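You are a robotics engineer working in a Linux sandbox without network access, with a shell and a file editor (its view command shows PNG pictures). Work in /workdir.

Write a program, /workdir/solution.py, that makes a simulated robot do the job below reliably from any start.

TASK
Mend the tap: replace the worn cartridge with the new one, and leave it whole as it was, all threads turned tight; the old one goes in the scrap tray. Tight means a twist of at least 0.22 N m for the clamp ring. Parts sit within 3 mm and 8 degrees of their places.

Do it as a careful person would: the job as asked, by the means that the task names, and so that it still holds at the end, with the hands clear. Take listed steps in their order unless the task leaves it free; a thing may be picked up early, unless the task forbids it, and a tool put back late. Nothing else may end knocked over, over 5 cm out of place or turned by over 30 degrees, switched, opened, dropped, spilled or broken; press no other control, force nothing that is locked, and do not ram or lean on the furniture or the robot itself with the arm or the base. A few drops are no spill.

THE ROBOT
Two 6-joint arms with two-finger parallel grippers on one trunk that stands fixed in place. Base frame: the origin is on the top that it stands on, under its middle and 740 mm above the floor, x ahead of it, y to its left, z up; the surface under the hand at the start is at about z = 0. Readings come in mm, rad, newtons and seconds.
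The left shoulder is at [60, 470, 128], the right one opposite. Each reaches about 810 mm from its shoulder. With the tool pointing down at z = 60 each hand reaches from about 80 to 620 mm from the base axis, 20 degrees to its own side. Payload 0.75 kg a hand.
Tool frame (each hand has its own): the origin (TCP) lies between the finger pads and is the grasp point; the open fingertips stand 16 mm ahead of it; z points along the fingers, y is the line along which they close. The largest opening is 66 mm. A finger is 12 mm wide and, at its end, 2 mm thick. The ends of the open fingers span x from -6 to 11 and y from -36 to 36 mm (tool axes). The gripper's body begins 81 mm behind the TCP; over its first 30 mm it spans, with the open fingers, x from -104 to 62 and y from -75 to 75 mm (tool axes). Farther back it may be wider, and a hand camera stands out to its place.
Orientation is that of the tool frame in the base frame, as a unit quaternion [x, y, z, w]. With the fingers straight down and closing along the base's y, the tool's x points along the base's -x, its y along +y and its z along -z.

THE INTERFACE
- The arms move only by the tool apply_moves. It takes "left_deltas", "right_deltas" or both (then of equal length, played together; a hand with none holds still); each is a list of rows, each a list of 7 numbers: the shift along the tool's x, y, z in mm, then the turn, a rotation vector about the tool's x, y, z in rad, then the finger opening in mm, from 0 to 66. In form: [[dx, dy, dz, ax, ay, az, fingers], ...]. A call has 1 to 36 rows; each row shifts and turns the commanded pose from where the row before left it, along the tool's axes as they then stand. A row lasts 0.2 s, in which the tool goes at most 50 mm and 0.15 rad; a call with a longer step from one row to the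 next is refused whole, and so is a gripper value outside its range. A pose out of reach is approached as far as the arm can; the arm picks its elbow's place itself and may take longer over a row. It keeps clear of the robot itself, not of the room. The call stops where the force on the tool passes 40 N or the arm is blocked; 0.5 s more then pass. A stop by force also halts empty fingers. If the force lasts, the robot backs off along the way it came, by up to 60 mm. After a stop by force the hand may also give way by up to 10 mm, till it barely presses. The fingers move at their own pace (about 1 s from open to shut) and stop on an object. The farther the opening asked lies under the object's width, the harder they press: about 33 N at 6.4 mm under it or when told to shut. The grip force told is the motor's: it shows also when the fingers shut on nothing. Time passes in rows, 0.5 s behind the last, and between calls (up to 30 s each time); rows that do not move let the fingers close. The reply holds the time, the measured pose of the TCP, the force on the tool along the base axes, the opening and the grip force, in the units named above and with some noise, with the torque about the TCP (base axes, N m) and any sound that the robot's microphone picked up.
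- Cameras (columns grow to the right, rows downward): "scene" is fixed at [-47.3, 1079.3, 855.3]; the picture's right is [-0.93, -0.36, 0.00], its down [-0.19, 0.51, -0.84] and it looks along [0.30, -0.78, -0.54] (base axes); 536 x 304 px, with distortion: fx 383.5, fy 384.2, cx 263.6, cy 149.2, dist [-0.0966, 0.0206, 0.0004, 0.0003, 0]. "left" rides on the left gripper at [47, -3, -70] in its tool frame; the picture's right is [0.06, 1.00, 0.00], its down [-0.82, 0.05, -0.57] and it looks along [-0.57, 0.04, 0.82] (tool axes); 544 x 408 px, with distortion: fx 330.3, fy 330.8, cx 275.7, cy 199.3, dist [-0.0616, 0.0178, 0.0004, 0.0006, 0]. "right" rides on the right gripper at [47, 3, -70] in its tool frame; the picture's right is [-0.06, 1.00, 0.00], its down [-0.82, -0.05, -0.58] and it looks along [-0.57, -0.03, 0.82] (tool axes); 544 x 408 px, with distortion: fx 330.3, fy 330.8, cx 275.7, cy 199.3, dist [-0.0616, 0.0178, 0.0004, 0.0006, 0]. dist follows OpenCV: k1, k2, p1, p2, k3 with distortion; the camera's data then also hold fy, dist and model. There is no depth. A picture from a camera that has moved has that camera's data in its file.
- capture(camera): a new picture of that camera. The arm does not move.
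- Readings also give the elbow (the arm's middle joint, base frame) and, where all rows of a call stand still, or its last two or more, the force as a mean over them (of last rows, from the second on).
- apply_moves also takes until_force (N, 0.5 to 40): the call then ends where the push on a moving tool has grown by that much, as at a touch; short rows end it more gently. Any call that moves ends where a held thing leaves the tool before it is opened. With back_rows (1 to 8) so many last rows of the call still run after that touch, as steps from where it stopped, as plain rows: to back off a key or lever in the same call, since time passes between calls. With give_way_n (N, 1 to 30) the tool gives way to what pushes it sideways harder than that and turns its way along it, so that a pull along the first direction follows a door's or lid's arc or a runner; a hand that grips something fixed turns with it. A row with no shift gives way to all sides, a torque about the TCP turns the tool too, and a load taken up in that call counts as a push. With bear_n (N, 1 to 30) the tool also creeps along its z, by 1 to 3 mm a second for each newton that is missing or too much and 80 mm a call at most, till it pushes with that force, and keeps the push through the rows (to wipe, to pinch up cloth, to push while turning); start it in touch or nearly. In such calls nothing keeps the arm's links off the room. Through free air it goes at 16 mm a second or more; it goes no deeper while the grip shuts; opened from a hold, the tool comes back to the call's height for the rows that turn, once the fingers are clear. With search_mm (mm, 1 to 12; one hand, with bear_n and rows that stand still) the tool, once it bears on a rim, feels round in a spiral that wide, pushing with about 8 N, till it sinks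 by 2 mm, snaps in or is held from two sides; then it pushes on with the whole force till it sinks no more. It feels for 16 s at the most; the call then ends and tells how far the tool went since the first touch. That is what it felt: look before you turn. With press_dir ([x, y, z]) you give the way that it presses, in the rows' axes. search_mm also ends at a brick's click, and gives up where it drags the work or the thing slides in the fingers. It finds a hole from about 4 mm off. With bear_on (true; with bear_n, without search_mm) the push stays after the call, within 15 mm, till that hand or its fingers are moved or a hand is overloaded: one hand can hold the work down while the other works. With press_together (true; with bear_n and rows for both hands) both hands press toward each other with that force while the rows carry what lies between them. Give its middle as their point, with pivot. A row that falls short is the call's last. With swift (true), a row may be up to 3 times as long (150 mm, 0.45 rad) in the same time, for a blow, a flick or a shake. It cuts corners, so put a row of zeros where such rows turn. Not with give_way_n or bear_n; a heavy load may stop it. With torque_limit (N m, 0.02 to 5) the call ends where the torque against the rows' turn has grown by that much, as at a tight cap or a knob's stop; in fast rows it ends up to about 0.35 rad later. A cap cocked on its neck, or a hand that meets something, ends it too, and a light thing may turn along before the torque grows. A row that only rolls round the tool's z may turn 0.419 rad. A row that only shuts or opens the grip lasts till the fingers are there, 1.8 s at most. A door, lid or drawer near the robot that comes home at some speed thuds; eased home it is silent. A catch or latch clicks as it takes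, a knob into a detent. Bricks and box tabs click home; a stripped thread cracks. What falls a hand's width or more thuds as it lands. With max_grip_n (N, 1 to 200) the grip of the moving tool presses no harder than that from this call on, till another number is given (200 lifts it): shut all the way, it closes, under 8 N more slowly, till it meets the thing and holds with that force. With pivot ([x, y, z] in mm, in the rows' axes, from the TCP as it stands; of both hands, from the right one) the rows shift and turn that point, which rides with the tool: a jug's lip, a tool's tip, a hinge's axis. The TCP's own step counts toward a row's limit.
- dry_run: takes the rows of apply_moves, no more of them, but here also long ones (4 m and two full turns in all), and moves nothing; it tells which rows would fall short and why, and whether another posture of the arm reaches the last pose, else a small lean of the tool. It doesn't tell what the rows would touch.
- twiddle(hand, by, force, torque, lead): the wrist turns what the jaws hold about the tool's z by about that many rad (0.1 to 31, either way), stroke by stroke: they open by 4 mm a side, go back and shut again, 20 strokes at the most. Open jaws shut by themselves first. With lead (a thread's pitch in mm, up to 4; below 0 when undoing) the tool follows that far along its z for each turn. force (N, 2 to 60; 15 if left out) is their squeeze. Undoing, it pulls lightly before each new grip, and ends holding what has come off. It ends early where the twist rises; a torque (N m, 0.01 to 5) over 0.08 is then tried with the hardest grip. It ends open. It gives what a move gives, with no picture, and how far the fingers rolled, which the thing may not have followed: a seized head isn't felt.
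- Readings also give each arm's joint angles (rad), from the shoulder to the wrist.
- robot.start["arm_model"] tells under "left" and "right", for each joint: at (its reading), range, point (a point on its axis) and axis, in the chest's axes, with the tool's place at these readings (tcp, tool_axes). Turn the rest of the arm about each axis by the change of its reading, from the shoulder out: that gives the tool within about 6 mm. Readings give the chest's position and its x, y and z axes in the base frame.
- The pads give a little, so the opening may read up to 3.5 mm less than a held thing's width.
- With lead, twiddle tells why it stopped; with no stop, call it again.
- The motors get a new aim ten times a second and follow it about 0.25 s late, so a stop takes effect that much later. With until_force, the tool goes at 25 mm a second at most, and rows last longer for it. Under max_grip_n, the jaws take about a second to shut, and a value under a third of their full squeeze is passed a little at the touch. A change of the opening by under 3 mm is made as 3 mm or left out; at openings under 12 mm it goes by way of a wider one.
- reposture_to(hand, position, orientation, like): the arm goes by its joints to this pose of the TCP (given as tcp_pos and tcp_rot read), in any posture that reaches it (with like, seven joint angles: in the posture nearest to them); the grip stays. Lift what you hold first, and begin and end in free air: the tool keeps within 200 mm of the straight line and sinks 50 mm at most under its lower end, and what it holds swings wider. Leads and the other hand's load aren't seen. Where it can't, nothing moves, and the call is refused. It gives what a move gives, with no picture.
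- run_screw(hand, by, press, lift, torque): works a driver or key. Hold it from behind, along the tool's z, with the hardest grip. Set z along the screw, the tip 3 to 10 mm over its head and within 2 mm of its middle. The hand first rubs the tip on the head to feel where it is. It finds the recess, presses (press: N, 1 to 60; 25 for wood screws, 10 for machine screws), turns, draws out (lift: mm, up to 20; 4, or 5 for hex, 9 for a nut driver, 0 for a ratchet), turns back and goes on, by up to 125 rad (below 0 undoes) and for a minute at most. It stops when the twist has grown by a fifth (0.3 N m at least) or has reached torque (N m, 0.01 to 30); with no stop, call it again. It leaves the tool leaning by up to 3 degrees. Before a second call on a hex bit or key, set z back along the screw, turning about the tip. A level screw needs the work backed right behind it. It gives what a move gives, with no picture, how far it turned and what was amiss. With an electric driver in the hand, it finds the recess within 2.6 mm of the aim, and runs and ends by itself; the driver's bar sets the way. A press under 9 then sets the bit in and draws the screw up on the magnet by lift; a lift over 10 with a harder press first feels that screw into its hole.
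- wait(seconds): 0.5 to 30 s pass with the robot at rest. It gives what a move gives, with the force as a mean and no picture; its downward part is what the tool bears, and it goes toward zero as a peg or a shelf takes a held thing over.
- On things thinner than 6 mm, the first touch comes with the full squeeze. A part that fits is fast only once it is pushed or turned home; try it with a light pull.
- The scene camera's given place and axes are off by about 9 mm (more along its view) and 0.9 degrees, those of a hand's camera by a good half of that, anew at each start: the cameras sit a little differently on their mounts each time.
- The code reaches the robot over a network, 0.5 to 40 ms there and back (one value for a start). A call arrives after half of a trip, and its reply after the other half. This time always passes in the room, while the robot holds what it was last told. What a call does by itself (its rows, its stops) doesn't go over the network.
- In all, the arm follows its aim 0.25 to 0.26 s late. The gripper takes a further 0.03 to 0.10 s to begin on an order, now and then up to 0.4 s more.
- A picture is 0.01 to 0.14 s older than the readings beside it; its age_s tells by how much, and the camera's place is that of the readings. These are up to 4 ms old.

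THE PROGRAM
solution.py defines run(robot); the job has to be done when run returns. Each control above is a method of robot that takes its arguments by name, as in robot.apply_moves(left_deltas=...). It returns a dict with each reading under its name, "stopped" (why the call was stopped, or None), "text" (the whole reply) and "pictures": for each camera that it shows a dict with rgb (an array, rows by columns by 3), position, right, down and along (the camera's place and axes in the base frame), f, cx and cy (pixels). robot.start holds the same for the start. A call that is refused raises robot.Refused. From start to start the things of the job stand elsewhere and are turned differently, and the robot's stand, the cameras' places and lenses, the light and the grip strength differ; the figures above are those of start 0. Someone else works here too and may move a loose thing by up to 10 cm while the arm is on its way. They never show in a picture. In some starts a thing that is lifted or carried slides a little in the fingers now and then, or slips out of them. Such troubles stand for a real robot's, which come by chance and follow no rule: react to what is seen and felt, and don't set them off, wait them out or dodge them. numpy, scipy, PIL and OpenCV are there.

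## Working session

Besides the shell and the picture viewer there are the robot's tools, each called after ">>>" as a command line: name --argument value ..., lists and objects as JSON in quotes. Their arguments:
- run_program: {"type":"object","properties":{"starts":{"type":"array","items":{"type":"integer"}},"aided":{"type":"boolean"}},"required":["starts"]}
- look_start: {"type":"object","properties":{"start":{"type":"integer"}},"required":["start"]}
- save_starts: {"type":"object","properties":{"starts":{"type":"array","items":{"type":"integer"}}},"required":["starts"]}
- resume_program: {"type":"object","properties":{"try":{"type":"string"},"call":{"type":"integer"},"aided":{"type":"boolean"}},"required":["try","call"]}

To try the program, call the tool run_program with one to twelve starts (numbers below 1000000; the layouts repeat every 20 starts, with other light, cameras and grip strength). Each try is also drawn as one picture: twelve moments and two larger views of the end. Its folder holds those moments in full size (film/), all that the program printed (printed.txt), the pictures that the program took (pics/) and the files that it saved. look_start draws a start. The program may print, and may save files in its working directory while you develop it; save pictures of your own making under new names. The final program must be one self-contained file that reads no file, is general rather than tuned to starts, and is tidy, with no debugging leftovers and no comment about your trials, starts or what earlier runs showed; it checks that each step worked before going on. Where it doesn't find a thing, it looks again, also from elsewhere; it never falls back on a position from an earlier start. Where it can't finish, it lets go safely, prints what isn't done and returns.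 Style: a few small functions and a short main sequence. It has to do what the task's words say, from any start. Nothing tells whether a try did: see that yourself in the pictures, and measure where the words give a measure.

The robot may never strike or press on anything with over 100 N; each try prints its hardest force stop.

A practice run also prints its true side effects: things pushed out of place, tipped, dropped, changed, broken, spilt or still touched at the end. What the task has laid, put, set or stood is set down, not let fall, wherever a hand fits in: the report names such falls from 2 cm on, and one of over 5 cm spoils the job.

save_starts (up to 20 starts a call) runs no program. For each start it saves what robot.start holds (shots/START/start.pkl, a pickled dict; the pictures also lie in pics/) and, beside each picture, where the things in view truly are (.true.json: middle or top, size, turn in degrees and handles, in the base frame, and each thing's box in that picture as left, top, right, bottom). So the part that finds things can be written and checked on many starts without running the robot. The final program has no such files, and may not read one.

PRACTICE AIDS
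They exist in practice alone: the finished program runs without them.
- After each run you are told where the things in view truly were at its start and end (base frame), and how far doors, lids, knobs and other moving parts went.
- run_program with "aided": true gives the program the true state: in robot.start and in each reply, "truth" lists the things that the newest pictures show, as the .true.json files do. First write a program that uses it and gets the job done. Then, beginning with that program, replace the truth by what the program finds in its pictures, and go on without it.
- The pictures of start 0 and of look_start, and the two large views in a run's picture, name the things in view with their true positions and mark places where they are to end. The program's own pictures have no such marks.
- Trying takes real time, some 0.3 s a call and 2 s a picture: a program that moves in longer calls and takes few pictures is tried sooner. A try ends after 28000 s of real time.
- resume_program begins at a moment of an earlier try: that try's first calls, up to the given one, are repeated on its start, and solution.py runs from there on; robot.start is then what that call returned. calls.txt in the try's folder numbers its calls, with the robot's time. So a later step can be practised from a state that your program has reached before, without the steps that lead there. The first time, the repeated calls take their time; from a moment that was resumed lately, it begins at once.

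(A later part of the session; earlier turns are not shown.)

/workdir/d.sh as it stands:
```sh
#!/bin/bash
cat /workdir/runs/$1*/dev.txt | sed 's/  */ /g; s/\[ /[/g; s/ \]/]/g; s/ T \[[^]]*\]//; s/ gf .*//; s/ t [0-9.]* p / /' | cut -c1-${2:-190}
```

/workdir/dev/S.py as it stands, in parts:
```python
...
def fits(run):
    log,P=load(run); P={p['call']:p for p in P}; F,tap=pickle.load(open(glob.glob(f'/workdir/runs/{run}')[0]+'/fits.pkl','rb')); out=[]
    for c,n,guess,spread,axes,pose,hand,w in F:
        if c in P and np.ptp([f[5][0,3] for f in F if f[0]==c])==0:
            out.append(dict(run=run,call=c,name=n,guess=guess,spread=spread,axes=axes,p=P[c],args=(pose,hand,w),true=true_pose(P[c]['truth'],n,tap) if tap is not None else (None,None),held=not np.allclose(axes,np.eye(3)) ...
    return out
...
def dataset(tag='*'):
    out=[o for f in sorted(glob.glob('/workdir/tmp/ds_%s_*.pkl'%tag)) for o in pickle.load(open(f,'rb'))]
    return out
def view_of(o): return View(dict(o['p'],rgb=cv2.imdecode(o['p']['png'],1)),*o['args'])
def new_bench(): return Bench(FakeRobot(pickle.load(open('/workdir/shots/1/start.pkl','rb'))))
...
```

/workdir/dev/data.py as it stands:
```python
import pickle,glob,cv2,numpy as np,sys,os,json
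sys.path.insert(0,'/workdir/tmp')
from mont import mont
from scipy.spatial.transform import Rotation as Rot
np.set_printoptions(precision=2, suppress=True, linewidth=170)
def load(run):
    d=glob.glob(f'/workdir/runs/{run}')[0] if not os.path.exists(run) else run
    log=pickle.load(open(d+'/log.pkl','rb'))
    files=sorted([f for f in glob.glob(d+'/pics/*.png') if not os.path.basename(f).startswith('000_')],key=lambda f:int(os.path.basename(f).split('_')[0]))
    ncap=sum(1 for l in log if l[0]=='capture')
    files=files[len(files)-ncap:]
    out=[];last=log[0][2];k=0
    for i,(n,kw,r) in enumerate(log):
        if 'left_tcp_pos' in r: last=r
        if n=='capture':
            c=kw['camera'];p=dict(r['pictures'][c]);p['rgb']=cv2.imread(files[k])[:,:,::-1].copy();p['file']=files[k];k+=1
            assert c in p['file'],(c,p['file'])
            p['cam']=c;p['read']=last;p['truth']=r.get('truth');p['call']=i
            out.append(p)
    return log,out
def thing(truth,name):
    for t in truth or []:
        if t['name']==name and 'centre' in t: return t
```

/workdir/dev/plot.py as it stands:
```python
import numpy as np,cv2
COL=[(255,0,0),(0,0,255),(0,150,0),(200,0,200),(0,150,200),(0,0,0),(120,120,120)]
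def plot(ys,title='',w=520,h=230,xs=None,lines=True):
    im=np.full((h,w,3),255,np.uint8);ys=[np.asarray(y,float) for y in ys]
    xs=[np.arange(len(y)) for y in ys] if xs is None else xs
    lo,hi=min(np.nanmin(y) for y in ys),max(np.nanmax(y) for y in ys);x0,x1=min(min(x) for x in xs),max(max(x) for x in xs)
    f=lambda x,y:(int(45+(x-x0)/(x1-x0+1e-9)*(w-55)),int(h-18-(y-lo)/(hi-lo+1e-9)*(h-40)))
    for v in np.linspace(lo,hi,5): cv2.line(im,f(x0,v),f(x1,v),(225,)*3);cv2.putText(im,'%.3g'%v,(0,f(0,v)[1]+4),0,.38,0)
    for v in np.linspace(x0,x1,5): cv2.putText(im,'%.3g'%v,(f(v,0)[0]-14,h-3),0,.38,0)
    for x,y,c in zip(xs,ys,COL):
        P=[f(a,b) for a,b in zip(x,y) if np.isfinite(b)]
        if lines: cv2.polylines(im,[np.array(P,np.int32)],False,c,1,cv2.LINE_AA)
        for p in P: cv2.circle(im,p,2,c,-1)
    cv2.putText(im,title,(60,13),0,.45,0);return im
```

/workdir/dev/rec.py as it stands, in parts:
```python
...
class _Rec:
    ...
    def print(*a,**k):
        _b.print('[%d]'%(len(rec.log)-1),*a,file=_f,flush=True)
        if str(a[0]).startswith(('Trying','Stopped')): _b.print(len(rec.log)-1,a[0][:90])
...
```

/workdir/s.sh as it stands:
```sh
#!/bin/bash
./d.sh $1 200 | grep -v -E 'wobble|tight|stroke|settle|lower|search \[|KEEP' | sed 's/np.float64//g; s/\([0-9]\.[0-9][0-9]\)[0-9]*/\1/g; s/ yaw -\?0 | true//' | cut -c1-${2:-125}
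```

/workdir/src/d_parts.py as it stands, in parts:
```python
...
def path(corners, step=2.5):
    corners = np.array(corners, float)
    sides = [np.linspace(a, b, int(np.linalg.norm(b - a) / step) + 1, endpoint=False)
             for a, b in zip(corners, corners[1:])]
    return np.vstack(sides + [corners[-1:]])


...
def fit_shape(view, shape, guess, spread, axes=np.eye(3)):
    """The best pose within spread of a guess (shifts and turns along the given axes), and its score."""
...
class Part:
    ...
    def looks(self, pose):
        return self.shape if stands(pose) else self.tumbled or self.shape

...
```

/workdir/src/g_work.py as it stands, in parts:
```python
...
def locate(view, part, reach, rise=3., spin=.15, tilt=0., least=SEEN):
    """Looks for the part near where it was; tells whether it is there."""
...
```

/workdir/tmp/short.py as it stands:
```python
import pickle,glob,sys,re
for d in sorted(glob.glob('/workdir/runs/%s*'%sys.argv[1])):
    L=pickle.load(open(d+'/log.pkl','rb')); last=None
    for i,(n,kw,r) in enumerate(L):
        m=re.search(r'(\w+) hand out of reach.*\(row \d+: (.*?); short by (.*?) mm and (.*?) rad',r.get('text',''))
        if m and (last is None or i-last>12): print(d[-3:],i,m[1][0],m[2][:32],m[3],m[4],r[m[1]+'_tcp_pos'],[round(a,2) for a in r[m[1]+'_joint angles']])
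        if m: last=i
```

```bash
cd /workdir; python3 tmp/ud0.py 063 | tail -5 | tr '\n' ' '; echo; cat > w.sh <<'EOF'
#!/bin/bash
./s.sh $1 ${5:-112} | awk -F'[][]' "\$2>=$2 && \$2<=$3" | grep -v -E 'room (shroud|ring|worn|new)|BRING|locate.* [lr] -0' | head -${4:-20}; echo
EOF
chmod +x w.sh; ./w.sh 063_start205 149 175 10; ./w.sh 063_start212 138 152 6;  ./w.sh 063_start213 300 400 40 100; python3 tmp/short.py 063 | grep -v stretched | cut -c1-130 | head -14
```

```text
shroud [(0, 97), (85, 23), (170, 15)] ring [(0, 62), (85, 70), (170, 0)] lever [(0, 99), (85, 0), (170, 0)] new [(0, 94), (85, 39), (170, 0)] worn [(0, 20), (85, 0), (170, 0)] 
[149] Trying again: the ring is slipping from the fingers.
[154] locate ring l 0.24 [6.5 -17.9 102.3] tilt [-19.5 26.8] ERR [27.7 -104.9 94.1] tilt 90 
[156] locate ring l 0.03 [-4.5 0.1 116.] tilt [-0. 0.] ERR [22.5 -94.9 111.] tilt 90 
[156] search 90 ring l 0.24 [-30.3 111.6 22.1] tilt [11.4 -56.2] ERR [0.1 -0.1 0.1] tilt 90 
[158] search 89 ring l 0.28 [-23.7 78.8 22.1] tilt [-12.5 55.9] ERR [-0.4 0.4 0.1] tilt 90 
[160] search 90 ring l 0.12 [-30.5 109.9 22.1] tilt [13.2 -55.8] ERR [0.4 -1.7 0.1] tilt 90 
[162] search 89 ring l 0.52 [-31.1 110.4 22.1] tilt [12.7 -55.9] ERR [-0.3 -1.2 0.1] tilt 90 
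[164] search 89 ring l 0.11 [-30.8 110.2 22.1] tilt [12.5 -55.9] ERR [-0.1 -1.3 0.1] tilt 90 
[166] search 179 ring l 0.14 [45.4 -28.3 34.] tilt [-0. 0.] ERR [72.4 -123.3 -5.] tilt 90 
[168] search 179 ring l 0.16 [29.1 -44.2 34.] tilt [-0. 0.] ERR [56.1 -139.2 -5.] tilt 90 

[138] search 179 shroud l -0.20 [135.5 284.5 46.] tilt [0. -0.] ERR [-123.5 428.5 -2.] tilt 90 
[140] search 179 shroud l -0.19 [212.8 113.4 46.] tilt [-0. -0.] ERR [-46.2 257.4 -2.] tilt 90 
[142] search 89 shroud l 0.12 [-77. -268.4 25.2] tilt [54. 19.1] ERR [-314.3 -116.7 0.2] tilt 90 
[144] search 90 shroud l 0.33 [-289. -71.5 25.2] tilt [-47.9 31.5] ERR [-567.2 85.1 0.2] tilt 90 
[148] Trying again: the left arm did not get there: it fell short.
[152] Trying again: the left arm did not get there: it fell short.

[302] search 0 new l -0.16 [-99.6 137.2 -0.] tilt [-0. -0.] ERR [160.8 -111.3 19.2] yaw 160 | true t
[304] search 0 new l -0.16 [-85.9 49.3 0.] tilt [-0. -0.] ERR [174.9 -196.5 19.3] yaw -70 | true til
[306] search 0 new l -0.28 [-82.3 -21.6 -0.] tilt [-0. 0.] ERR [176.4 -269.3 19.2] yaw 82 | true til
[308] search 0 new l -0.15 [52.1 -20.6 0.] tilt [0. 0.] ERR [313.6 -267.7 19.2] yaw -128 | true tilt
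[310] search 89 new l -0.21 [-65.8 199.2 15.1] tilt [56.9 7.1] ERR [227.2 -43.7 2.6] yaw 132 | true 
[312] search 89 new l -0.12 [-97.8 180.9 15.1] tilt [3.4 57.2] ERR [164.2 -32.9 2.6] yaw 109 | true 
[314] search 0 new l -0.14 [-247.3 -41.2 -0.] tilt [0. -0.] ERR [11.4 -287.6 19.2] yaw 32 | true til
[316] search 0 new l -0.23 [51.4 221.6 -0.] tilt [0. -0.] ERR [310.2 -26.2 19.2] yaw 88 | true tilt 
[318] search 0 new l 0.12 [-241.7 209.8 -0.] tilt [0. -0.] ERR [19.7 -37.6 19.2] yaw -139 | true til
[320] search 0 new l -0.22 [53.3 242.2 0.] tilt [-0. -0.] ERR [313.7 -3.4 19.3] yaw -52 | true tilt 
[322] search 89 new l 0.26 [-232.2 250.5 15.1] tilt [-48.2 -31.] ERR [-0.1 -14.5 2.6] yaw -50 | true
[324] search 89 new l 0.30 [-241.1 218.5 15.1] tilt [-31.5 47.9] ERR [0.7 -0.7 2.6] yaw -108 | true 
[326] search 89 new l 0.31 [-241.2 218.6 15.1] tilt [-31.4 47.9] ERR [0.5 -0.6 2.6] yaw 141 | true t
[327] grip [3.14 1.47] 120.8
[328] easiest 0 121
[328] room lever -7.34 [-7.34]
[330] locate new l 0.34 [-242.1 219.7 16.9] tilt [-33.8 46.3] ERR [-1.7 -0.5 4.4] yaw -34 | true til
[334] locate new l 0.35 [-240.4 215.7 14.8] tilt [-33.3 46.6] ERR [0.3 -4.2 2.3] yaw 102 | true tilt
[337] locate new l 0.35 [-241.5 216.6 15.6] tilt [-32.3 47.3] ERR [-0.3 -2.9 3.1] yaw 163 | true til
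[341] locate new l 0.35 [-240.1 215.9 14.8] tilt [-33.6 46.4] ERR [0.5 -4.2 2.3] yaw -180 | true til
[343] held new l 0.38 [-243.7 216.4 13.7] tilt [-32.4 47.1] ERR [-0.5 -1.3 3.2] yaw 169 | true tilt 
[345] easiest 0 172
[348] held new l 0.05 [91.7 106. 73.4] tilt [0.6 32.6] ERR [2.1 -11.3 1.6] yaw 142 | true tilt 44 ha
[348] held new l 0.27 [90.5 116.7 60.8] tilt [1.2 4.6] ERR [1.2 -17.2 -5.9] yaw 140 | true tilt 44 h
[351] held new l 0.07 [88.4 91.5 39.8] tilt [0.3 32.7] ERR [1.6 -10.8 2.9] yaw 141 | true tilt 45 ha
[351] held new l 0.25 [87.7 101.6 32.1] tilt [-0.1 5.3] ERR [0.6 -16.8 0.3] yaw 142 | true tilt 45 h
[359] held new l 0.13 [83.6 92.4 4.5] tilt [2. 27.5] ERR [0.8 -12. 1.3] yaw 141 | true tilt 45 hand 
[359] held new l 0.25 [84.9 99.7 -2.3] tilt [-1. 4.4] ERR [0.3 -18.2 -2.1] yaw 143 | true tilt 45 ha
[368] Trying again: the left arm did not get there: it fell short.
[374] Trying again: the left arm did not get there: it fell short.
[379] search 89 new l 0.46 [67. 111. 15.1] tilt [44.6 -35.9] ERR [0.9 0.2 -0.4] yaw 15 | true tilt 9
[381] search 90 new l 0.48 [66.6 110.6 15.1] tilt [44.8 -35.7] ERR [0.7 -0.1 -0.4] yaw 178 | true ti
[382] grip [0. -1.77] 292.8
[383] easiest 0 293
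[383] room lever 38.72 [38.72]
[385] locate new l 0.30 [66.7 110.1 15.1] tilt [44.4 -36.2] ERR [0.5 -0.9 -0.4] yaw 110 | true tilt 
[389] locate new l 0.26 [66.1 110.3 15.1] tilt [44.5 -36.1] ERR [-0.1 -0.7 -0.4] yaw -42 | true tilt
[391] held new l 0.26 [65.5 109.7 14.5] tilt [44.7 -35.9] ERR [-0.6 -1.1 -0.3] yaw -8 | true tilt 90
[391] held new l 0.15 [67.6 103.6 29.9] tilt [40.4 -26.6] ERR [-0.3 -2.3 -3.6] yaw -176 | true tilt 
[393] easiest 0 55

202 287 l joint 5 at its end (1 is at the  1.0 0.07 [259.7, 126.4, 207.9] [1.22, 0.54, 0.0, 1.02, -0.43, 2.19, -0.28]
202 464 l joint 5 at its end (1 is at the  8.0 0.0 [273.4, 2.3, 238.5] [1.16, 0.79, 0.0, 0.29, -0.06, 2.09, -1.56]
202 713 l joint 5 at its end (1 is at the  12.0 0.122 [324.0, 235.7, 244.4] [0.54, 0.35, 0.0, 1.19, 0.41, 2.19, 0.55]
202 745 l joint 5 at its end (1 is at the  13.0 0.122 [357.9, 151.7, 260.9] [0.6, 0.59, 0.0, 0.74, 0.63, 2.2, 1.0]
204 121 l the arm would meet the robot's b 18.0 0.035 [166.9, 362.8, 94.7] [0.52, -0.58, 0.0, 2.57, 0.21, 1.23, 1.13]
204 164 l the arm would meet the robot's b 2.0 0.07 [166.4, 366.1, 92.2] [0.52, -0.56, 0.0, 2.57, 0.2, 1.24, 1.2]
204 222 l the arm would meet the robot's b 22.0 0.0 [164.8, 373.8, 102.1] [0.46, -0.62, 0.0, 2.57, 0.21, 1.29, 1.11]
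204 267 l the arm would meet the robot's b 4.0 0.0 [198.2, 401.3, 64.9] [0.9, -0.04, 0.0, 2.42, -0.34, 1.43, 2.79]
204 340 l the arm would meet the robot's b 5.0 0.0 [194.2, 422.8, 31.3] [-0.04, 0.04, 0.0, 2.46, 0.27, 1.3, -2.86]
212 145 l the arm would meet the robot's b 21.0 0.017 [-50.9, 95.6, 232.6] [1.75, 0.13, 0.0, 1.41, 0.21, 1.64, 1.1]
213 347 l joint 5 at its end (1 is at the  14.0 0.017 [393.3, 143.2, 123.0] [0.92, 0.91, 0.0, 0.62, -0.43, 2.2, -0.72]
213 362 l joint 5 at its end (1 is at the  7.0 0.0 [383.3, 130.0, 103.1] [0.95, 0.96, 0.0, 0.6, -0.43, 2.19, -0.67]
```

```bash
cd /workdir; cat > tmp/fc.py <<'EOF'
import sys; sys.path.insert(0,'/workdir/dev')
from S import *
from multiprocessing import Pool
cv2.setNumThreads(1)
B=new_bench(); P={p.shape.tag:p for p in B.parts}
jobs=[]
for tag in('053','061','063'):
    F={}
    for d in glob.glob('/workdir/runs/%s_*'%tag):
        for f in pickle.load(open(d+'/fits.pkl','rb'))[0]:
            if f[3][0]>30: F.setdefault(d[-3:]+':%d'%f[0],[]).append((f[2],f[3]))
    for o in dataset(tag):
        G=F.get(o['id'])
        if G and G[0][1][0]<50: jobs.append((tag,o,G))
def job(j):
    tag,o,G=j; v=view_of(o); p=P[o['name']]; FITS.clear()
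    return tag,o['id'],[fit_shape(v,p.looks(g),g,s) for g,s in G]
print(len(jobs),flush=True)
pickle.dump(Pool(2).map(job,jobs,4),open('/workdir/tmp/fc.pkl','wb'))
EOF
time OMP_NUM_THREADS=1 timeout 570 python3 tmp/fc.py
```

```text
291
real	9m30.018s
user	0m0.471s
sys	0m0.267s
```

```bash
cd /workdir && ps aux | grep -c python; ps aux | grep python | head; ls; ls src runs | tail -30; wc -l src/*.py; cat f.sh b.sh
```

```text
2
agent     5474  0.0  0.0   4320  2648 ?        S    23:38   0:00 grep python
b.sh
d.sh
dev
f.sh
pics
runs
s.sh
shots
solution.py
src
start0
tmp
w.sh
060_start304
060_start312
061_start201
061_start202
061_start203
061_start204
061_start205
061_start206
061_start207
061_start208
061_start210
061_start211
062_start208
063_start202
063_start203
063_start204
063_start205
063_start208
063_start210
063_start212
063_start213

src:
a_geom.py
b_view.py
c_calib.py
d_parts.py
e_arm.py
f_bench.py
g_work.py
  138 src/a_geom.py
  112 src/b_view.py
  120 src/c_calib.py
  184 src/d_parts.py
  249 src/e_arm.py
  227 src/f_bench.py
  572 src/g_work.py
 1602 total
#!/bin/bash
cd /workdir
cat src/[a-y]_*.py | grep -v '#DEV' > solution.py
python3 -c "import ast;ast.parse(open('solution.py').read())"
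#!/bin/bash
# b.sh exp.py [state.pkl]
cd /workdir
{ cat src/[a-y]_*.py dev/devutil.py; [ -n "$2" ] && echo "BLOB='$(base64 -w0 $2)'"; cat $1 dev/rec.py; } > solution.py
python3 -c "import ast;ast.parse(open('solution.py').read())"
```

```bash
cd /workdir && cat src/a_geom.py src/b_*.py
```

```text
"""Replace the cartridge of a mixer tap.

All places are in the tap's frame (mm): the origin lies on the table under the
tap's axis, the spout points along -x and z is up. Each arm finds this frame,
and its own errors, by looking at the tap's wooden plate.
"""
from dataclasses import dataclass
from itertools import chain

import cv2
import numpy as np
from scipy.ndimage import gaussian_filter1d, map_coordinates
from scipy.spatial.transform import Rotation

UP = np.array([0., 0., 1.])
PLATE = np.array([45., 60., 14.])  # half length, half width, thickness
SCREWS = np.array([(x, y, 14.5) for x in (-35, 35) for y in (-50, 50)])
# One finger's outline as the hand camera sees it (tool axes, y from the pad).
FINGER = np.array([(16., 19.6, -25.), (7.8, 1.4, 16.), (7.75, 0., 16.),
                   (-2.15, 0., 16.), (-20.6, 5.1, -35.)])
REACH = 555.  # from the shoulder, for work with the fingers down
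SWEEP = 4.8  # rad by which the wrist turns the ring in one grip
TIGHT = .36  # N m, with a margin over the 0.22 asked
LOOKOUTS = ((190, 200, -45), (150, 170, -15), (240, 200, -80), (150, 170, -120), (150, 260, 10))
LEAN = .7  # rad by which the hand can lean close over the table
TABLE_TINT = np.array([.76, 1., 1.29])  # red, green and blue of the table in white light
SEEN, SURE = .26, .35  # the likeness from which a part counts as seen, and as seen beyond doubt


class Failed(Exception):
    """A step that cannot be carried out."""


# ---------------------------------------------------------------- geometry

def turn(vector):
    return cv2.Rodrigues(np.asarray(vector, float))[0]


def turn_of(matrix):
    return Rotation.from_matrix(matrix[:3, :3]).as_rotvec()


def frame(place=(0, 0, 0), axes=None):
    result = np.eye(4)
    result[:3, 3] = place
    if axes is not None:
        result[:3, :3] = axes
    return result


def inverse(pose):
    return frame(-pose[:3, :3].T @ pose[:3, 3], pose[:3, :3].T)


def carry(pose, points):
    return np.asarray(points, float) @ pose[:3, :3].T + pose[:3, 3]


def nudged(pose, change):
    """The pose shifted by change[:3] and turned in place by change[3:6]."""
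    return frame(pose[:3, 3] + change[:3], turn(change[3:6]) @ pose[:3, :3])


def gap(pose, goal):
    """The change that takes a pose to a goal."""
    return np.r_[goal[:3, 3] - pose[:3, 3], turn_of(goal[:3, :3] @ pose[:3, :3].T)]


def apart(pose, goal):
    """How far a pose is from a goal, in mm; a degree counts for about one."""
    return np.linalg.norm(gap(pose, goal) * np.repeat([1, 60], 3))


def upright(place, yaw=0.):
    return frame(place, turn(UP * yaw))


def yaw_of(pose):
    return np.arctan2(pose[1, 0], pose[0, 0])


def tilt_of(pose):
    return np.arccos(np.clip(pose[2, 2], -1, 1))


def stands(pose):
    return pose[2, 2] > .5


def lies(pose):
    return abs(pose[2, 2]) < .5


def hand_down(place, yaw=0.):
    """A tool pose with the fingers down and the camera facing along yaw."""
    return frame(place, turn(UP * yaw) @ np.diag([-1., 1., -1.]))


def grasp(height, yaw=0., lean=0.):
    """A tool pose with the middle of the fingertips on the z axis."""
    return hand_down(UP * (height - 9), yaw) @ frame(axes=turn((0, lean, 0))) @ frame((-2.5, 0, -9))


def raised(pose, height):
    return frame(UP * height) @ pose


def short_of(hand):
    """The pose from which the hand closes in on a grip."""
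    return raised(hand @ frame((0, 0, -25)), 20)


def wrap(angle):
    return (angle + np.pi) % (2 * np.pi) - np.pi


def unit(vectors):
    return vectors / (np.linalg.norm(vectors, axis=-1, keepdims=True) + 1e-12)


def slopes(function, x, steps):
    """The function's value and its change per step of each unknown."""
    value = function(x)
    return value, np.array([(function(x + 1e-3 * step) - value) * 1e3
                            for step in np.diag(steps)]).T


def solve(misfit, x, spread, rounds=4):
    """Robust least squares; the unknowns are expected within spread of zero."""
    for k in range(rounds):
        value, slope = slopes(misfit, x, spread)
        weighted = slope.T / (1 + (value / (1.5 if k else 4)) ** 2)
        x = x - spread * np.linalg.solve(weighted @ slope + np.eye(len(x)),
                                         weighted @ value + x / spread)
    return x


# ---------------------------------------------------------------- pictures

def sample(image, pixels):
    return map_coordinates(image, [pixels[..., 1], pixels[..., 0]], order=1, cval=np.nan)


def camera_pose(picture):
    axes = np.c_[picture["right"], picture["down"], picture["along"]]
    return frame(picture["position"], Rotation.from_matrix(axes).as_matrix())


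class View:
    """A picture, its lens and the pose that it was taken from."""

    def __init__(self, picture, pose, hand, width, gains):
        self.rgb = np.float32(picture["rgb"] * gains)
        self.red, self.green, self.blue = cv2.split(cv2.GaussianBlur(self.rgb, (0, 0), .7))
        self.lens = np.array([[picture["f"], 0, picture["cx"]],
                              [0, picture.get("fy", picture["f"]), picture["cy"]], [0, 0, 1.]])
        self.dist = np.array(picture.get("dist", np.zeros(5)), float)
        self.pose, self.hand, self.width = pose, hand, width

    def project(self, points, pose=None):
        seen = carry(inverse(self.pose if pose is None else pose), points)
        depth = np.maximum(seen[..., 2], 1)
        x, y = seen[..., 0] / depth, seen[..., 1] / depth
        k1, k2, p1, p2, k3 = self.dist
        r = np.minimum(x * x + y * y, 2)
        gain = 1 + r * (k1 + r * (k2 + r * k3))
        bent = np.stack([x * gain + 2 * p1 * x * y + p2 * (r + 2 * x * x),
                         y * gain + 2 * p2 * x * y + p1 * (r + 2 * y * y)], -1)
        return bent * np.diag(self.lens)[:2] + self.lens[:2, 2]

    def at_height(self, pixels, height):
        """Where the rays through the pixels meet a level plane."""
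        flat = cv2.undistortPoints(np.array(pixels, float).reshape(-1, 1, 2), self.lens, self.dist)
        rays = np.c_[flat[:, 0], np.ones(len(flat))] @ self.pose[:3, :3].T
        return self.pose[:3, 3] + rays * (height - self.pose[2, 3]) / np.minimum(rays[:, 2:], -1e-3)

    def normals(self, points, tangents):
        """The pixels of outline points and the directions across the outline."""
        pixels = self.project(points)
        along = unit(self.project(points + .2 * unit(tangents)) - pixels)
        return pixels, along[:, ::-1] * (-1, 1)

    def balance(self):
        """The gains of the three channels that take out the colour cast which the table shows."""
        pixels = cv2.blur(self.rgb, (5, 5))[self.blue > 45] + 1
        blueness = pixels[:, 2] / pixels[:, 0]
        table = np.median(pixels[blueness >= .85 * np.percentile(blueness, 90)], 0)
        return np.clip(TABLE_TINT * table[1] / table, .85, 1.18) ** .65

    def colour(self, name):
        r, g, b = self.red + 6, self.green + 6, self.blue + 6
        bluish = (b > 1.15 * r) & (b > 30)
        r0, b0 = [channel / np.median(np.r_[channel[bluish & (b > 45)], 1]) for channel in (r, b)]
        vivid = b0 - r0 > .1 * (b0 + 1)  # bluer than the table
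        return {"table": bluish & ~vivid,
                "blue": vivid,
                "chrome": ~bluish & (r < 1.5 * b),
                "wood": (r > 1.2 * b) & (g > 1.07 * b) & (r > 1.02 * g) & (r < 1.9 * g) & (g > 35),
                "brass": (g > 1.4 * b) & (r > g) & (r < 1.8 * g),
                "red": (r > 1.9 * g) & (r > 1.6 * b)}[name].astype(np.float32)

    def edges(self, blur):
        """Each pixel's edge as a complex number: its clearness, at twice its direction."""
        image = cv2.GaussianBlur(self.rgb, (0, 0), blur)
        down, right = np.gradient(image * blur, axis=(0, 1))
        squared = ((down - 1j * right) ** 2).sum(-1)
        nearby = cv2.dilate(abs(squared), np.ones((2 * int(blur + 1.2) + 1,) * 2))
        return squared / (nearby + 1.2)

    def blot(self, image, points):
        """Blots out what a body with these corners hides."""
        cv2.fillConvexPoly(image, cv2.convexHull(self.project(points).astype(np.int32)), np.nan)

    def behind_fingers(self, points):
        pixels, across = self.project(points), carry(inverse(self.hand), points)[..., 1]
        hidden = np.zeros(across.shape, bool)
        for side in (-1, 1):
            corners = self.project(carry(self.hand, (FINGER + (0, self.width / 2, 0)) * (1, side, 1)))
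            normals = unit(np.diff(corners, axis=0))[:, ::-1] * (-side, side)
            inside = (pixels @ normals.T - (corners[1:] * normals).sum(1)).max(-1) < 2
            hidden |= inside & (side * across > self.width / 2)
        return hidden


def scan_lines(pixels, normals, reach):
    return pixels[:, None] + np.arange(-reach - 3, reach + 3.1, .5)[:, None] * normals[:, None]


def rise(image, lines):
    return gaussian_filter1d(sample(image, lines), 1.2, axis=1, order=1)


def strongest(lines, strength, allowed, least):
    """The best edge on each scan line, to a fraction of a pixel, and whether it is one."""
    strength = np.nan_to_num(strength)
    score = np.where(allowed, strength, 0)[:, 6:-6]
    i, k = np.arange(len(score)), score.argmax(1) + 6
    a, b, c = strength[i, k - 1], strength[i, k], strength[i, k + 1]
    shift = .5 * (a - c) / np.minimum(a - 2 * b + c, -1e-6)
    found = (score.max(1) > least) & (b >= a) & (b >= c)
    return lines[i, k] + shift[:, None] * (lines[:, 1] - lines[:, 0]), found


def grid(half_x, half_y, step, height=0.):
    x, y = np.meshgrid(np.arange(-half_x, half_x + step / 2, step),
                       np.arange(-half_y, half_y + step / 2, step), indexing="ij")
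    return np.stack([x, y, np.full_like(x, height)], -1)
```

```bash
cd /workdir && cat src/c_calib.py src/d_parts.py
```

```text
# ------------------------------------------- the fingers and the tap's plate

def finger_outline(width):
    shares = (np.linspace(0, .95, 30), np.linspace(.4, .6, 3),
              np.linspace(.12, .88, 14), np.linspace(.06, 1, 30))
    points, tangents = [], []
    for side in (-1, 1):
        corners = (FINGER + (0, width / 2, 0)) * (1, side, 1)
        for start, end, share in zip(corners, corners[1:], shares):
            points.append(start + share[:, None] * (end - start))
            tangents.append(np.tile(side * (end - start), (len(share), 1)))
    return np.vstack(points), np.vstack(tangents)


def fit_mount(view, width):
    """The camera's true pose on the hand, from the fingers' outline, or None."""
    given, grey = view.pose, (view.red + view.green + view.blue) / 3
    points, tangents = finger_outline(width)
    normals = view.normals(points, tangents)[1][::3]
    shifts = np.stack(np.meshgrid(*[np.arange(-14, 14.1, 1.4)] * 3), -1).reshape(-1, 1, 3)
    pixels = view.project(points[::3] - shifts)
    black = np.percentile(grey, 12) + 16
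    dark = cv2.GaussianBlur((grey < black).astype(np.float32), (0, 0), 2)
    score = np.nansum(sample(dark, pixels - 5 * normals) - sample(dark, pixels + 5 * normals), 1)
    x = np.r_[shifts[score.argmax(), 0], 0, 0, 0]
    for reach in (8, 4, 2):
        view.pose = nudged(given, x)
        pixels, normals = view.normals(points, tangents)
        lines = scan_lines(pixels, normals, reach)
        edge, found = strongest(lines, rise(grey, lines), np.roll(sample(grey, lines), 7, 1) < black, 2)

        def misfit(x):
            return ((view.project(points, nudged(given, x)) - edge) * normals).sum(1)[found] * 6 / reach
        x = solve(misfit, x, np.repeat([5, .007], 3))
    return nudged(given, x) if (abs(misfit(x)) < 2).sum() > 90 else None


def spot_plate(view, half, yaws):
    """The pose near the origin where the picture looks most like the plate, and a score."""
    cells = grid(half + 84, half + 84, 3., PLATE[2])
    pixels = view.project(cells)
    wood = np.nan_to_num(sample(view.colour("wood"), pixels))
    table = np.nan_to_num(sample(view.colour("table"), pixels))
    best = (-1, None)
    for yaw in yaws:
        outside = (abs(grid(84, 84, 3.) @ turn(UP * yaw)) - PLATE)[..., :2].max(-1)
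        inner, outer = (outside < 0) & (outside > -16), (outside > 3) & (outside < 15)
        score = np.minimum(*[cv2.matchTemplate(image, (band / band.sum()).astype(np.float32), cv2.TM_CCORR)
                             for image, band in ((wood - table, inner), (table - wood, outer))])
        i, j = np.unravel_index(score.argmax(), score.shape)
        if score[i, j] > best[0]:
            best = (score[i, j], upright(cells[i + 28, j + 28] * (1, 1, 0), yaw))
    return best


def plate_edges(view, reach):
    """Points on the plate's top edges, the pixels where they are seen, and their normals."""
    points, tangents, eye = [], [], view.pose[:3, 3]
    for out in np.array([(1., 0, 0), (0, 1, 0), (-1, 0, 0), (0, -1, 0)]):
        along = np.cross(UP, out)
        length = abs(along) @ PLATE - 3
        if not .015 < (out @ eye - abs(out) @ PLATE) / eye[2] < .2:  # a thin side face blurs the edge
            steps = np.arange(-length, length + .1, 1.5)[:, None]
            points.append((out + UP) * PLATE + steps * along)
            tangents.append(np.tile(along, (len(steps), 1)))
    points = np.vstack(points)
    pixels, normals = view.normals(points, np.vstack(tangents))
    lines = scan_lines(pixels, normals, reach)
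    side = np.maximum(0, ((view.project(points * (1, 1, 0)) - pixels) * normals).sum(1))
    beyond = sample(view.blue - view.red, lines + ((side + 4)[:, None] * normals)[:, None])
    allowed = (np.roll(sample(view.colour("wood"), lines), 6, 1) > .5) & (beyond > 0)
    edge, found = strongest(lines, rise(-view.red, lines), allowed, 3)
    return points[found], edge[found], normals[found]


def screw_pixel(view, place):
    """The middle of the grey screw head near a place on the plate, or None."""
    patch = grid(7, 7, .35)
    radius = np.linalg.norm(patch, axis=-1)
    rim = (radius > 5.8) & (radius < 7)
    for _ in range(4):
        pixels = view.project(patch + place)
        red, blue = sample(view.red, pixels), sample(view.blue, pixels)
        if np.isnan(red).any():
            return None
        warmth = np.percentile((blue / (red + 1))[radius < 4], 85) * red - blue
        around = np.median(warmth[rim])
        if around < 12:
            return None
        head = np.clip(1.5 - 2 * warmth / around, 0, 1) * (radius < 6)
        place = place + (head[..., None] * patch).sum((0, 1)) / head.sum()
    clean = np.percentile(warmth[rim], 3) > .5 * around and 22 < head.sum() * .35 ** 2 < 70
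    return view.project(place) if clean else None


def fit_plate(view, spread):
    """Corrects the view's pose by the plate; gives the weight of that measurement, or None."""
    start, x, spread = view.pose, np.zeros(7), np.r_[np.repeat(spread, 3), .2]
    for reach in (14, 7, 4, 2.5, 2):
        points, edge, normals = plate_edges(view, reach)
        screws = [(place, screw_pixel(view, place)) for place in SCREWS if reach < 10]
        screws = [pair for pair in screws if pair[1] is not None]

        def misfit(x):
            pose = nudged(start, x)
            parts = [((view.project(points, pose) - edge) * normals).sum(1) + x[6]]
            parts += [view.project(place, pose) - pixel for place, pixel in screws] * 8
            return np.concatenate(parts) * 5 / reach
        x = solve(misfit, x, spread)
        view.pose = nudged(start, x)
    value, slope = slopes(misfit, x, spread)
    good = abs(value) < 2
    if VERB: print('   plate', good.sum(), len(good), len(screws), x[:3], np.degrees(x[3:6]), '%.2f %.2f' % (x[6], value[good].std() * .4))  #DEV
    if good.sum() < 90 or good.mean() < .93 or len(screws) < 2 or np.linalg.norm((x / spread)[:6]) > 4:
        view.pose = start
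        return None
    known = np.linalg.inv(slope[good].T @ slope[good] / 4 + np.eye(7))[:6, :6]
    return known * np.outer(spread[:6], spread[:6])


# ------------------------------------------------------------------- parts

def circle(radius, middle, count=36):
    angles = np.linspace(0, 2 * np.pi, count + 1)
    return np.c_[np.cos(angles), np.sin(angles), 0 * angles] * radius / np.cos(np.pi / count) + middle


def path(corners, step=2.5):
    corners = np.array(corners, float)
    sides = [np.linspace(a, b, int(np.linalg.norm(b - a) / step) + 1, endpoint=False)
             for a, b in zip(corners, corners[1:])]
    return np.vstack(sides + [corners[-1:]])


def prism(back, front, half, low, high):
    """The top and the upright edges of a block."""
    top = np.array([(back, -half, high), (front, -half, high), (front, half, high), (back, half, high)])
    return [path(top[[0, 1, 2, 3, 0]])] + [path([corner, (*corner[:2], low)]) for corner in top if low < high]


class Shape:
    """A part's looks: a turned profile (radius, height), further edges, and coloured spots."""

    def __init__(self, profile, rims, lines, spots):
        self.profile, self.round = np.array(profile, float), not lines
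        lines = [circle(r, (0, 0, z), int(12 + 1.5 * r)) for r, z in rims] + lines
        self.points = np.vstack([(line[1:] + line[:-1]) / 2 for line in lines])
        self.tangents = unit(np.vstack([np.diff(line, axis=0) for line in lines]))
        self.spots = {name: np.array(points, float) for name, points in spots.items()}
        self.radius, self.height = self.profile.max(0)
        self.walls = np.array([(r, z) for (r, low), (upper, high) in zip(profile, profile[1:])
                               if r == upper > 5 for z in np.arange(low + 2, high, 3)])
        self.hull = np.vstack([self.points] + [circle(r, 0) for r in np.arange(self.radius, 0, -8)])

    def in_sight(self, view, pose, points):
        eye = carry(inverse(pose), view.pose[:3, 3])
        rays = points + np.geomspace(.4, 70, 24)[:, None, None] * unit(eye - points)
        limit = np.interp(rays[..., 2], self.profile[:, 1], self.profile[:, 0], 0, 0)
        covered = (np.hypot(rays[..., 0], rays[..., 1]) < limit - .1).any(0)
        return ~covered & ~view.behind_fingers(carry(pose, points))

    def outline(self, view, pose):
        """The edge points that show at a pose, and their tangents."""
        eye = carry(inverse(pose), view.pose[:3, 3])
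        radii, heights = self.walls.T
        off = np.arccos(np.minimum(1, radii / (np.hypot(*eye[:2]) + 1e-6)))
        flanks = np.vstack([np.c_[radii * np.cos(angles), radii * np.sin(angles), heights]
                            for angles in np.arctan2(eye[1], eye[0]) + np.array([-off, off])])
        points = np.vstack([self.points, flanks])
        tangents = np.vstack([self.tangents, [UP] * len(flanks)])
        shown = self.in_sight(view, pose, points) & (abs((unit(eye - points) * tangents).sum(1)) < .97)
        return points[shown], tangents[shown]


def likeness(view, shape, pose, poses, edges, colours):
    """How well each of the poses, which all lie near one pose, explains the picture."""
    def pixels_of(points):
        return view.project(points @ poses[:, :3, :3].transpose(0, 2, 1) + poses[:, None, :3, 3]) @ (1, 1j)

    def values(image, pixels):
        x, y = np.rint(pixels.real).astype(int), np.rint(pixels.imag).astype(int)
        inside = (x >= 0) & (y >= 0) & (x < image.shape[1]) & (y < image.shape[0])
        return image[y * inside, x * inside] * inside

    thin = 1 + len(poses) // 9000
    points, tangents = [array[::thin] for array in shape.outline(view, pose)]
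    pixels = pixels_of(points)
    along = (pixels_of(points + .1 * tangents) - pixels) ** 2
    fit = (values(edges, pixels) * along.conj() / (abs(along) + 1e-12)).real.sum(1) / (len(points) + 15 / thin)
    tint = [values(colours[name], pixels_of(spots[np.argsort(spots @ pose[2, :3])[-13:]])).mean(1)
            for name, spots in shape.spots.items()]  # the uppermost spots, as the others mirror the table
    return fit - .6 * np.maximum(.6 - np.array(tint), 0).mean(0)


def fit_shape(view, shape, guess, spread, axes=np.eye(3)):
    """The best pose within spread of a guess (shifts and turns along the given axes), and its score."""
    FITS.append((CALLS[0], shape.tag, guess, spread, axes, view.pose, view.hand, view.width))  #DEV
    random, spread = np.random.default_rng(0), np.array(spread) + 1e-6
    pivot = carry(guess, UP * shape.profile[1, 1])

    def poses_of(shares):
        changes = shares * spread
        turns = Rotation.from_rotvec(changes[:, 3:] @ axes.T).as_matrix()
        poses = np.tile(guess, (len(changes), 1, 1))
        poses[:, :3, :3] = turns @ guess[:3, :3]
        poses[:, :3, 3] = pivot + changes[:, :3] @ axes.T + turns @ (guess[:3, 3] - pivot)
        return poses

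    normals = view.normals(carry(guess, shape.points), shape.tangents @ guess[:3, :3].T)[1]
    slope = slopes(lambda x: (view.project(carry(poses_of(x[None])[0], shape.points)) * normals).sum(1),
                   np.zeros(6), np.ones(6))[1]
    metric = slope.T @ slope / len(slope)  # how far the outline moves, in square pixels
    count = int(np.clip(12 * np.sqrt(np.linalg.det(metric / 4 + np.eye(6))), 1000, 30000))
    best, batches = np.zeros((1, 6)), random.uniform(-1, 1, (1, count, 6))
    for blur, keep, reach in ((2.5, 16, 2), (1.8, 12, 1.2), (1.3, 8, .7), (1, 5, .45), (.8, 3, .3),
                              (.8, 1, .2), (.8, 1, .2)):
        edges, colours = view.edges(blur), {name: view.colour(name) for name in shape.spots}
        scores = np.concatenate([likeness(view, shape, pose, poses_of(batch), edges, colours)
                                 for pose, batch in zip(poses_of(best), batches)])
        ranked = rest = np.vstack(batches)[np.argsort(-scores)]
        best = np.zeros((0, 6))
        while len(rest) and len(best) < keep:
            best, off = np.vstack([best, rest[0]]), rest - rest[0]
            rest = rest[(off @ metric * off).sum(1) > (2 * reach) ** 2]
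        scatter = np.linalg.inv(metric / reach ** 2 + 8 * np.eye(6))
        jitter = random.multivariate_normal(np.zeros(6), scatter, (len(best), 200))
        batches = np.clip(best[:, None] + jitter, -1, 1)
    return poses_of(ranked[:20].mean(0)[None])[0], scores.max()


@dataclass(eq=False)
class Part:
    """A part of the tap. Its heights on the tap are those of its foot."""

    name: str
    shape: Shape
    seat: float  # where it sits
    entry: float  # where it meets the tap on its way down
    grip: float  # the grasp point, above its foot
    width: float  # between the fingers
    proud: float = 0.  # how far above its seat it rests until it is made fast
    clear: float = 172.  # where it is free of the tap
    press: float = 0.  # the opening with which the fingertips press it home
    turns: tuple = tuple(range(-180, 180, 15))  # the hand's yaws, in degrees, at which it can be gripped
    rests: tuple = ((0, 0), (90, 0), (180, 0))  # the tilts and rolls, in degrees, at which it can come to rest
    tumbled: Shape = None  # its looks when it does not stand, whichever side is up
    found: float = SEEN  # the likeness at which a search for it ends

    def __post_init__(self):
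        self.pose, self.tried = frame(UP * self.seat), []  # the hand's poses at grips that came to nothing
        self.shape.tag = (self.tumbled or self.shape).tag = self.name.split()[0]  #DEV

    @property
    def place(self):
        return self.pose[:3, 3]

    @property
    def middle(self):
        return carry(self.pose, UP * self.shape.height / 2)

    def on_tap(self):
        return np.hypot(*self.place[:2]) < 15 and self.place[2] > 80

    def looks(self, pose):
        return self.shape if stands(pose) else self.tumbled or self.shape

    def resting(self, place, axes):
        """Its pose with these axes when it just touches the ground, its middle over a place."""
        middle, lowest = axes[:, 2] * self.shape.height / 2, (self.shape.hull @ axes[2]).min()
        return frame(np.subtract(place, (*middle[:2], lowest)), axes)


def cup(radius, height, wall, hole, colour):
    profile = [(radius, 0), (radius, height - .8), (radius - .4, height)]
    openings = 2 * [(radius - wall, .1), (hole, height - .1)]
    spots = [circle(17, UP * height, 12)] + [circle(radius - 3, UP * z * height, 20) for z in (.2, .45, .7)]
    return Shape(profile, profile + openings, [], {colour: np.vstack(spots)})


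def cartridge(name, colour):
    body = [(15, 0), (15, 35.2), (8.6, 35.3), (8.6, 43.3)]
    stem = (prism(-4.6, 4.6, 4.6, 43.3, 64.9) + prism(-4.6, 4.6, 4.6, 43.3, 43.3)
            + prism(-3.4, 3.4, 3.4, 66.5, 66.5))
    key = prism(-18, -14.7, 3.5, 0, 29)[:2] + [path([(-18, 3.5, 0), (-18, 3.5, 29)])]
    spots = {colour: np.vstack([circle(12, UP * z, 8) for z in (8, 35)])}
    standing = Shape(body + [(4.6, 43.4), (4.6, 64.9), (3.4, 66.5)], body[1::2], stem + key, spots)
    tumbled = Shape(body + [(5.3, 43.4), (5.3, 66)], body + [(15, 3.5), (15, 5.5), (5.3, 66)], [],
                    {colour: np.vstack([circle(11, UP * z, 12) for z in (12, 20, 28)])})
    return Part(name, standing, seat=92, entry=110, grip=64, width=8, clear=128, found=.2,
                turns=(0, 90, -90, 180), rests=((0, 0), (90, 0)), tumbled=tumbled)


def lever():
    profile = [(22, 0), (22, 23.7), (20, 26.1)]
    dots = [circle(2.5, (-8, y, 26.1), 10) for y in (-6, 6)]
    handle = path([(-22, -11.8, 22.7), (-81.7, -7.8, 35.2), (-81.7, 7.8, 35.2), (-22, 11.8, 22.7)], 3)
    standing = Shape(profile, profile[1:], dots + [handle],
                     {"chrome": circle(16, UP * 26, 8), "red": [(-8, 6, 26)]})
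    tumbled = Shape(profile, profile + [(11.2, 0), (22, 17.5), (22, 19.7)], [handle, handle - UP * 6.6],
                    {"chrome": circle(16, UP * 6, 24)})
    return Part("lever", standing, seat=140.5, entry=159, grip=24.5, width=42, press=20,
                turns=(0, 20, -20, 40, -40), rests=((0, 0), (90, 100), (90, -100), (174.5, 0)), tumbled=tumbled)
```

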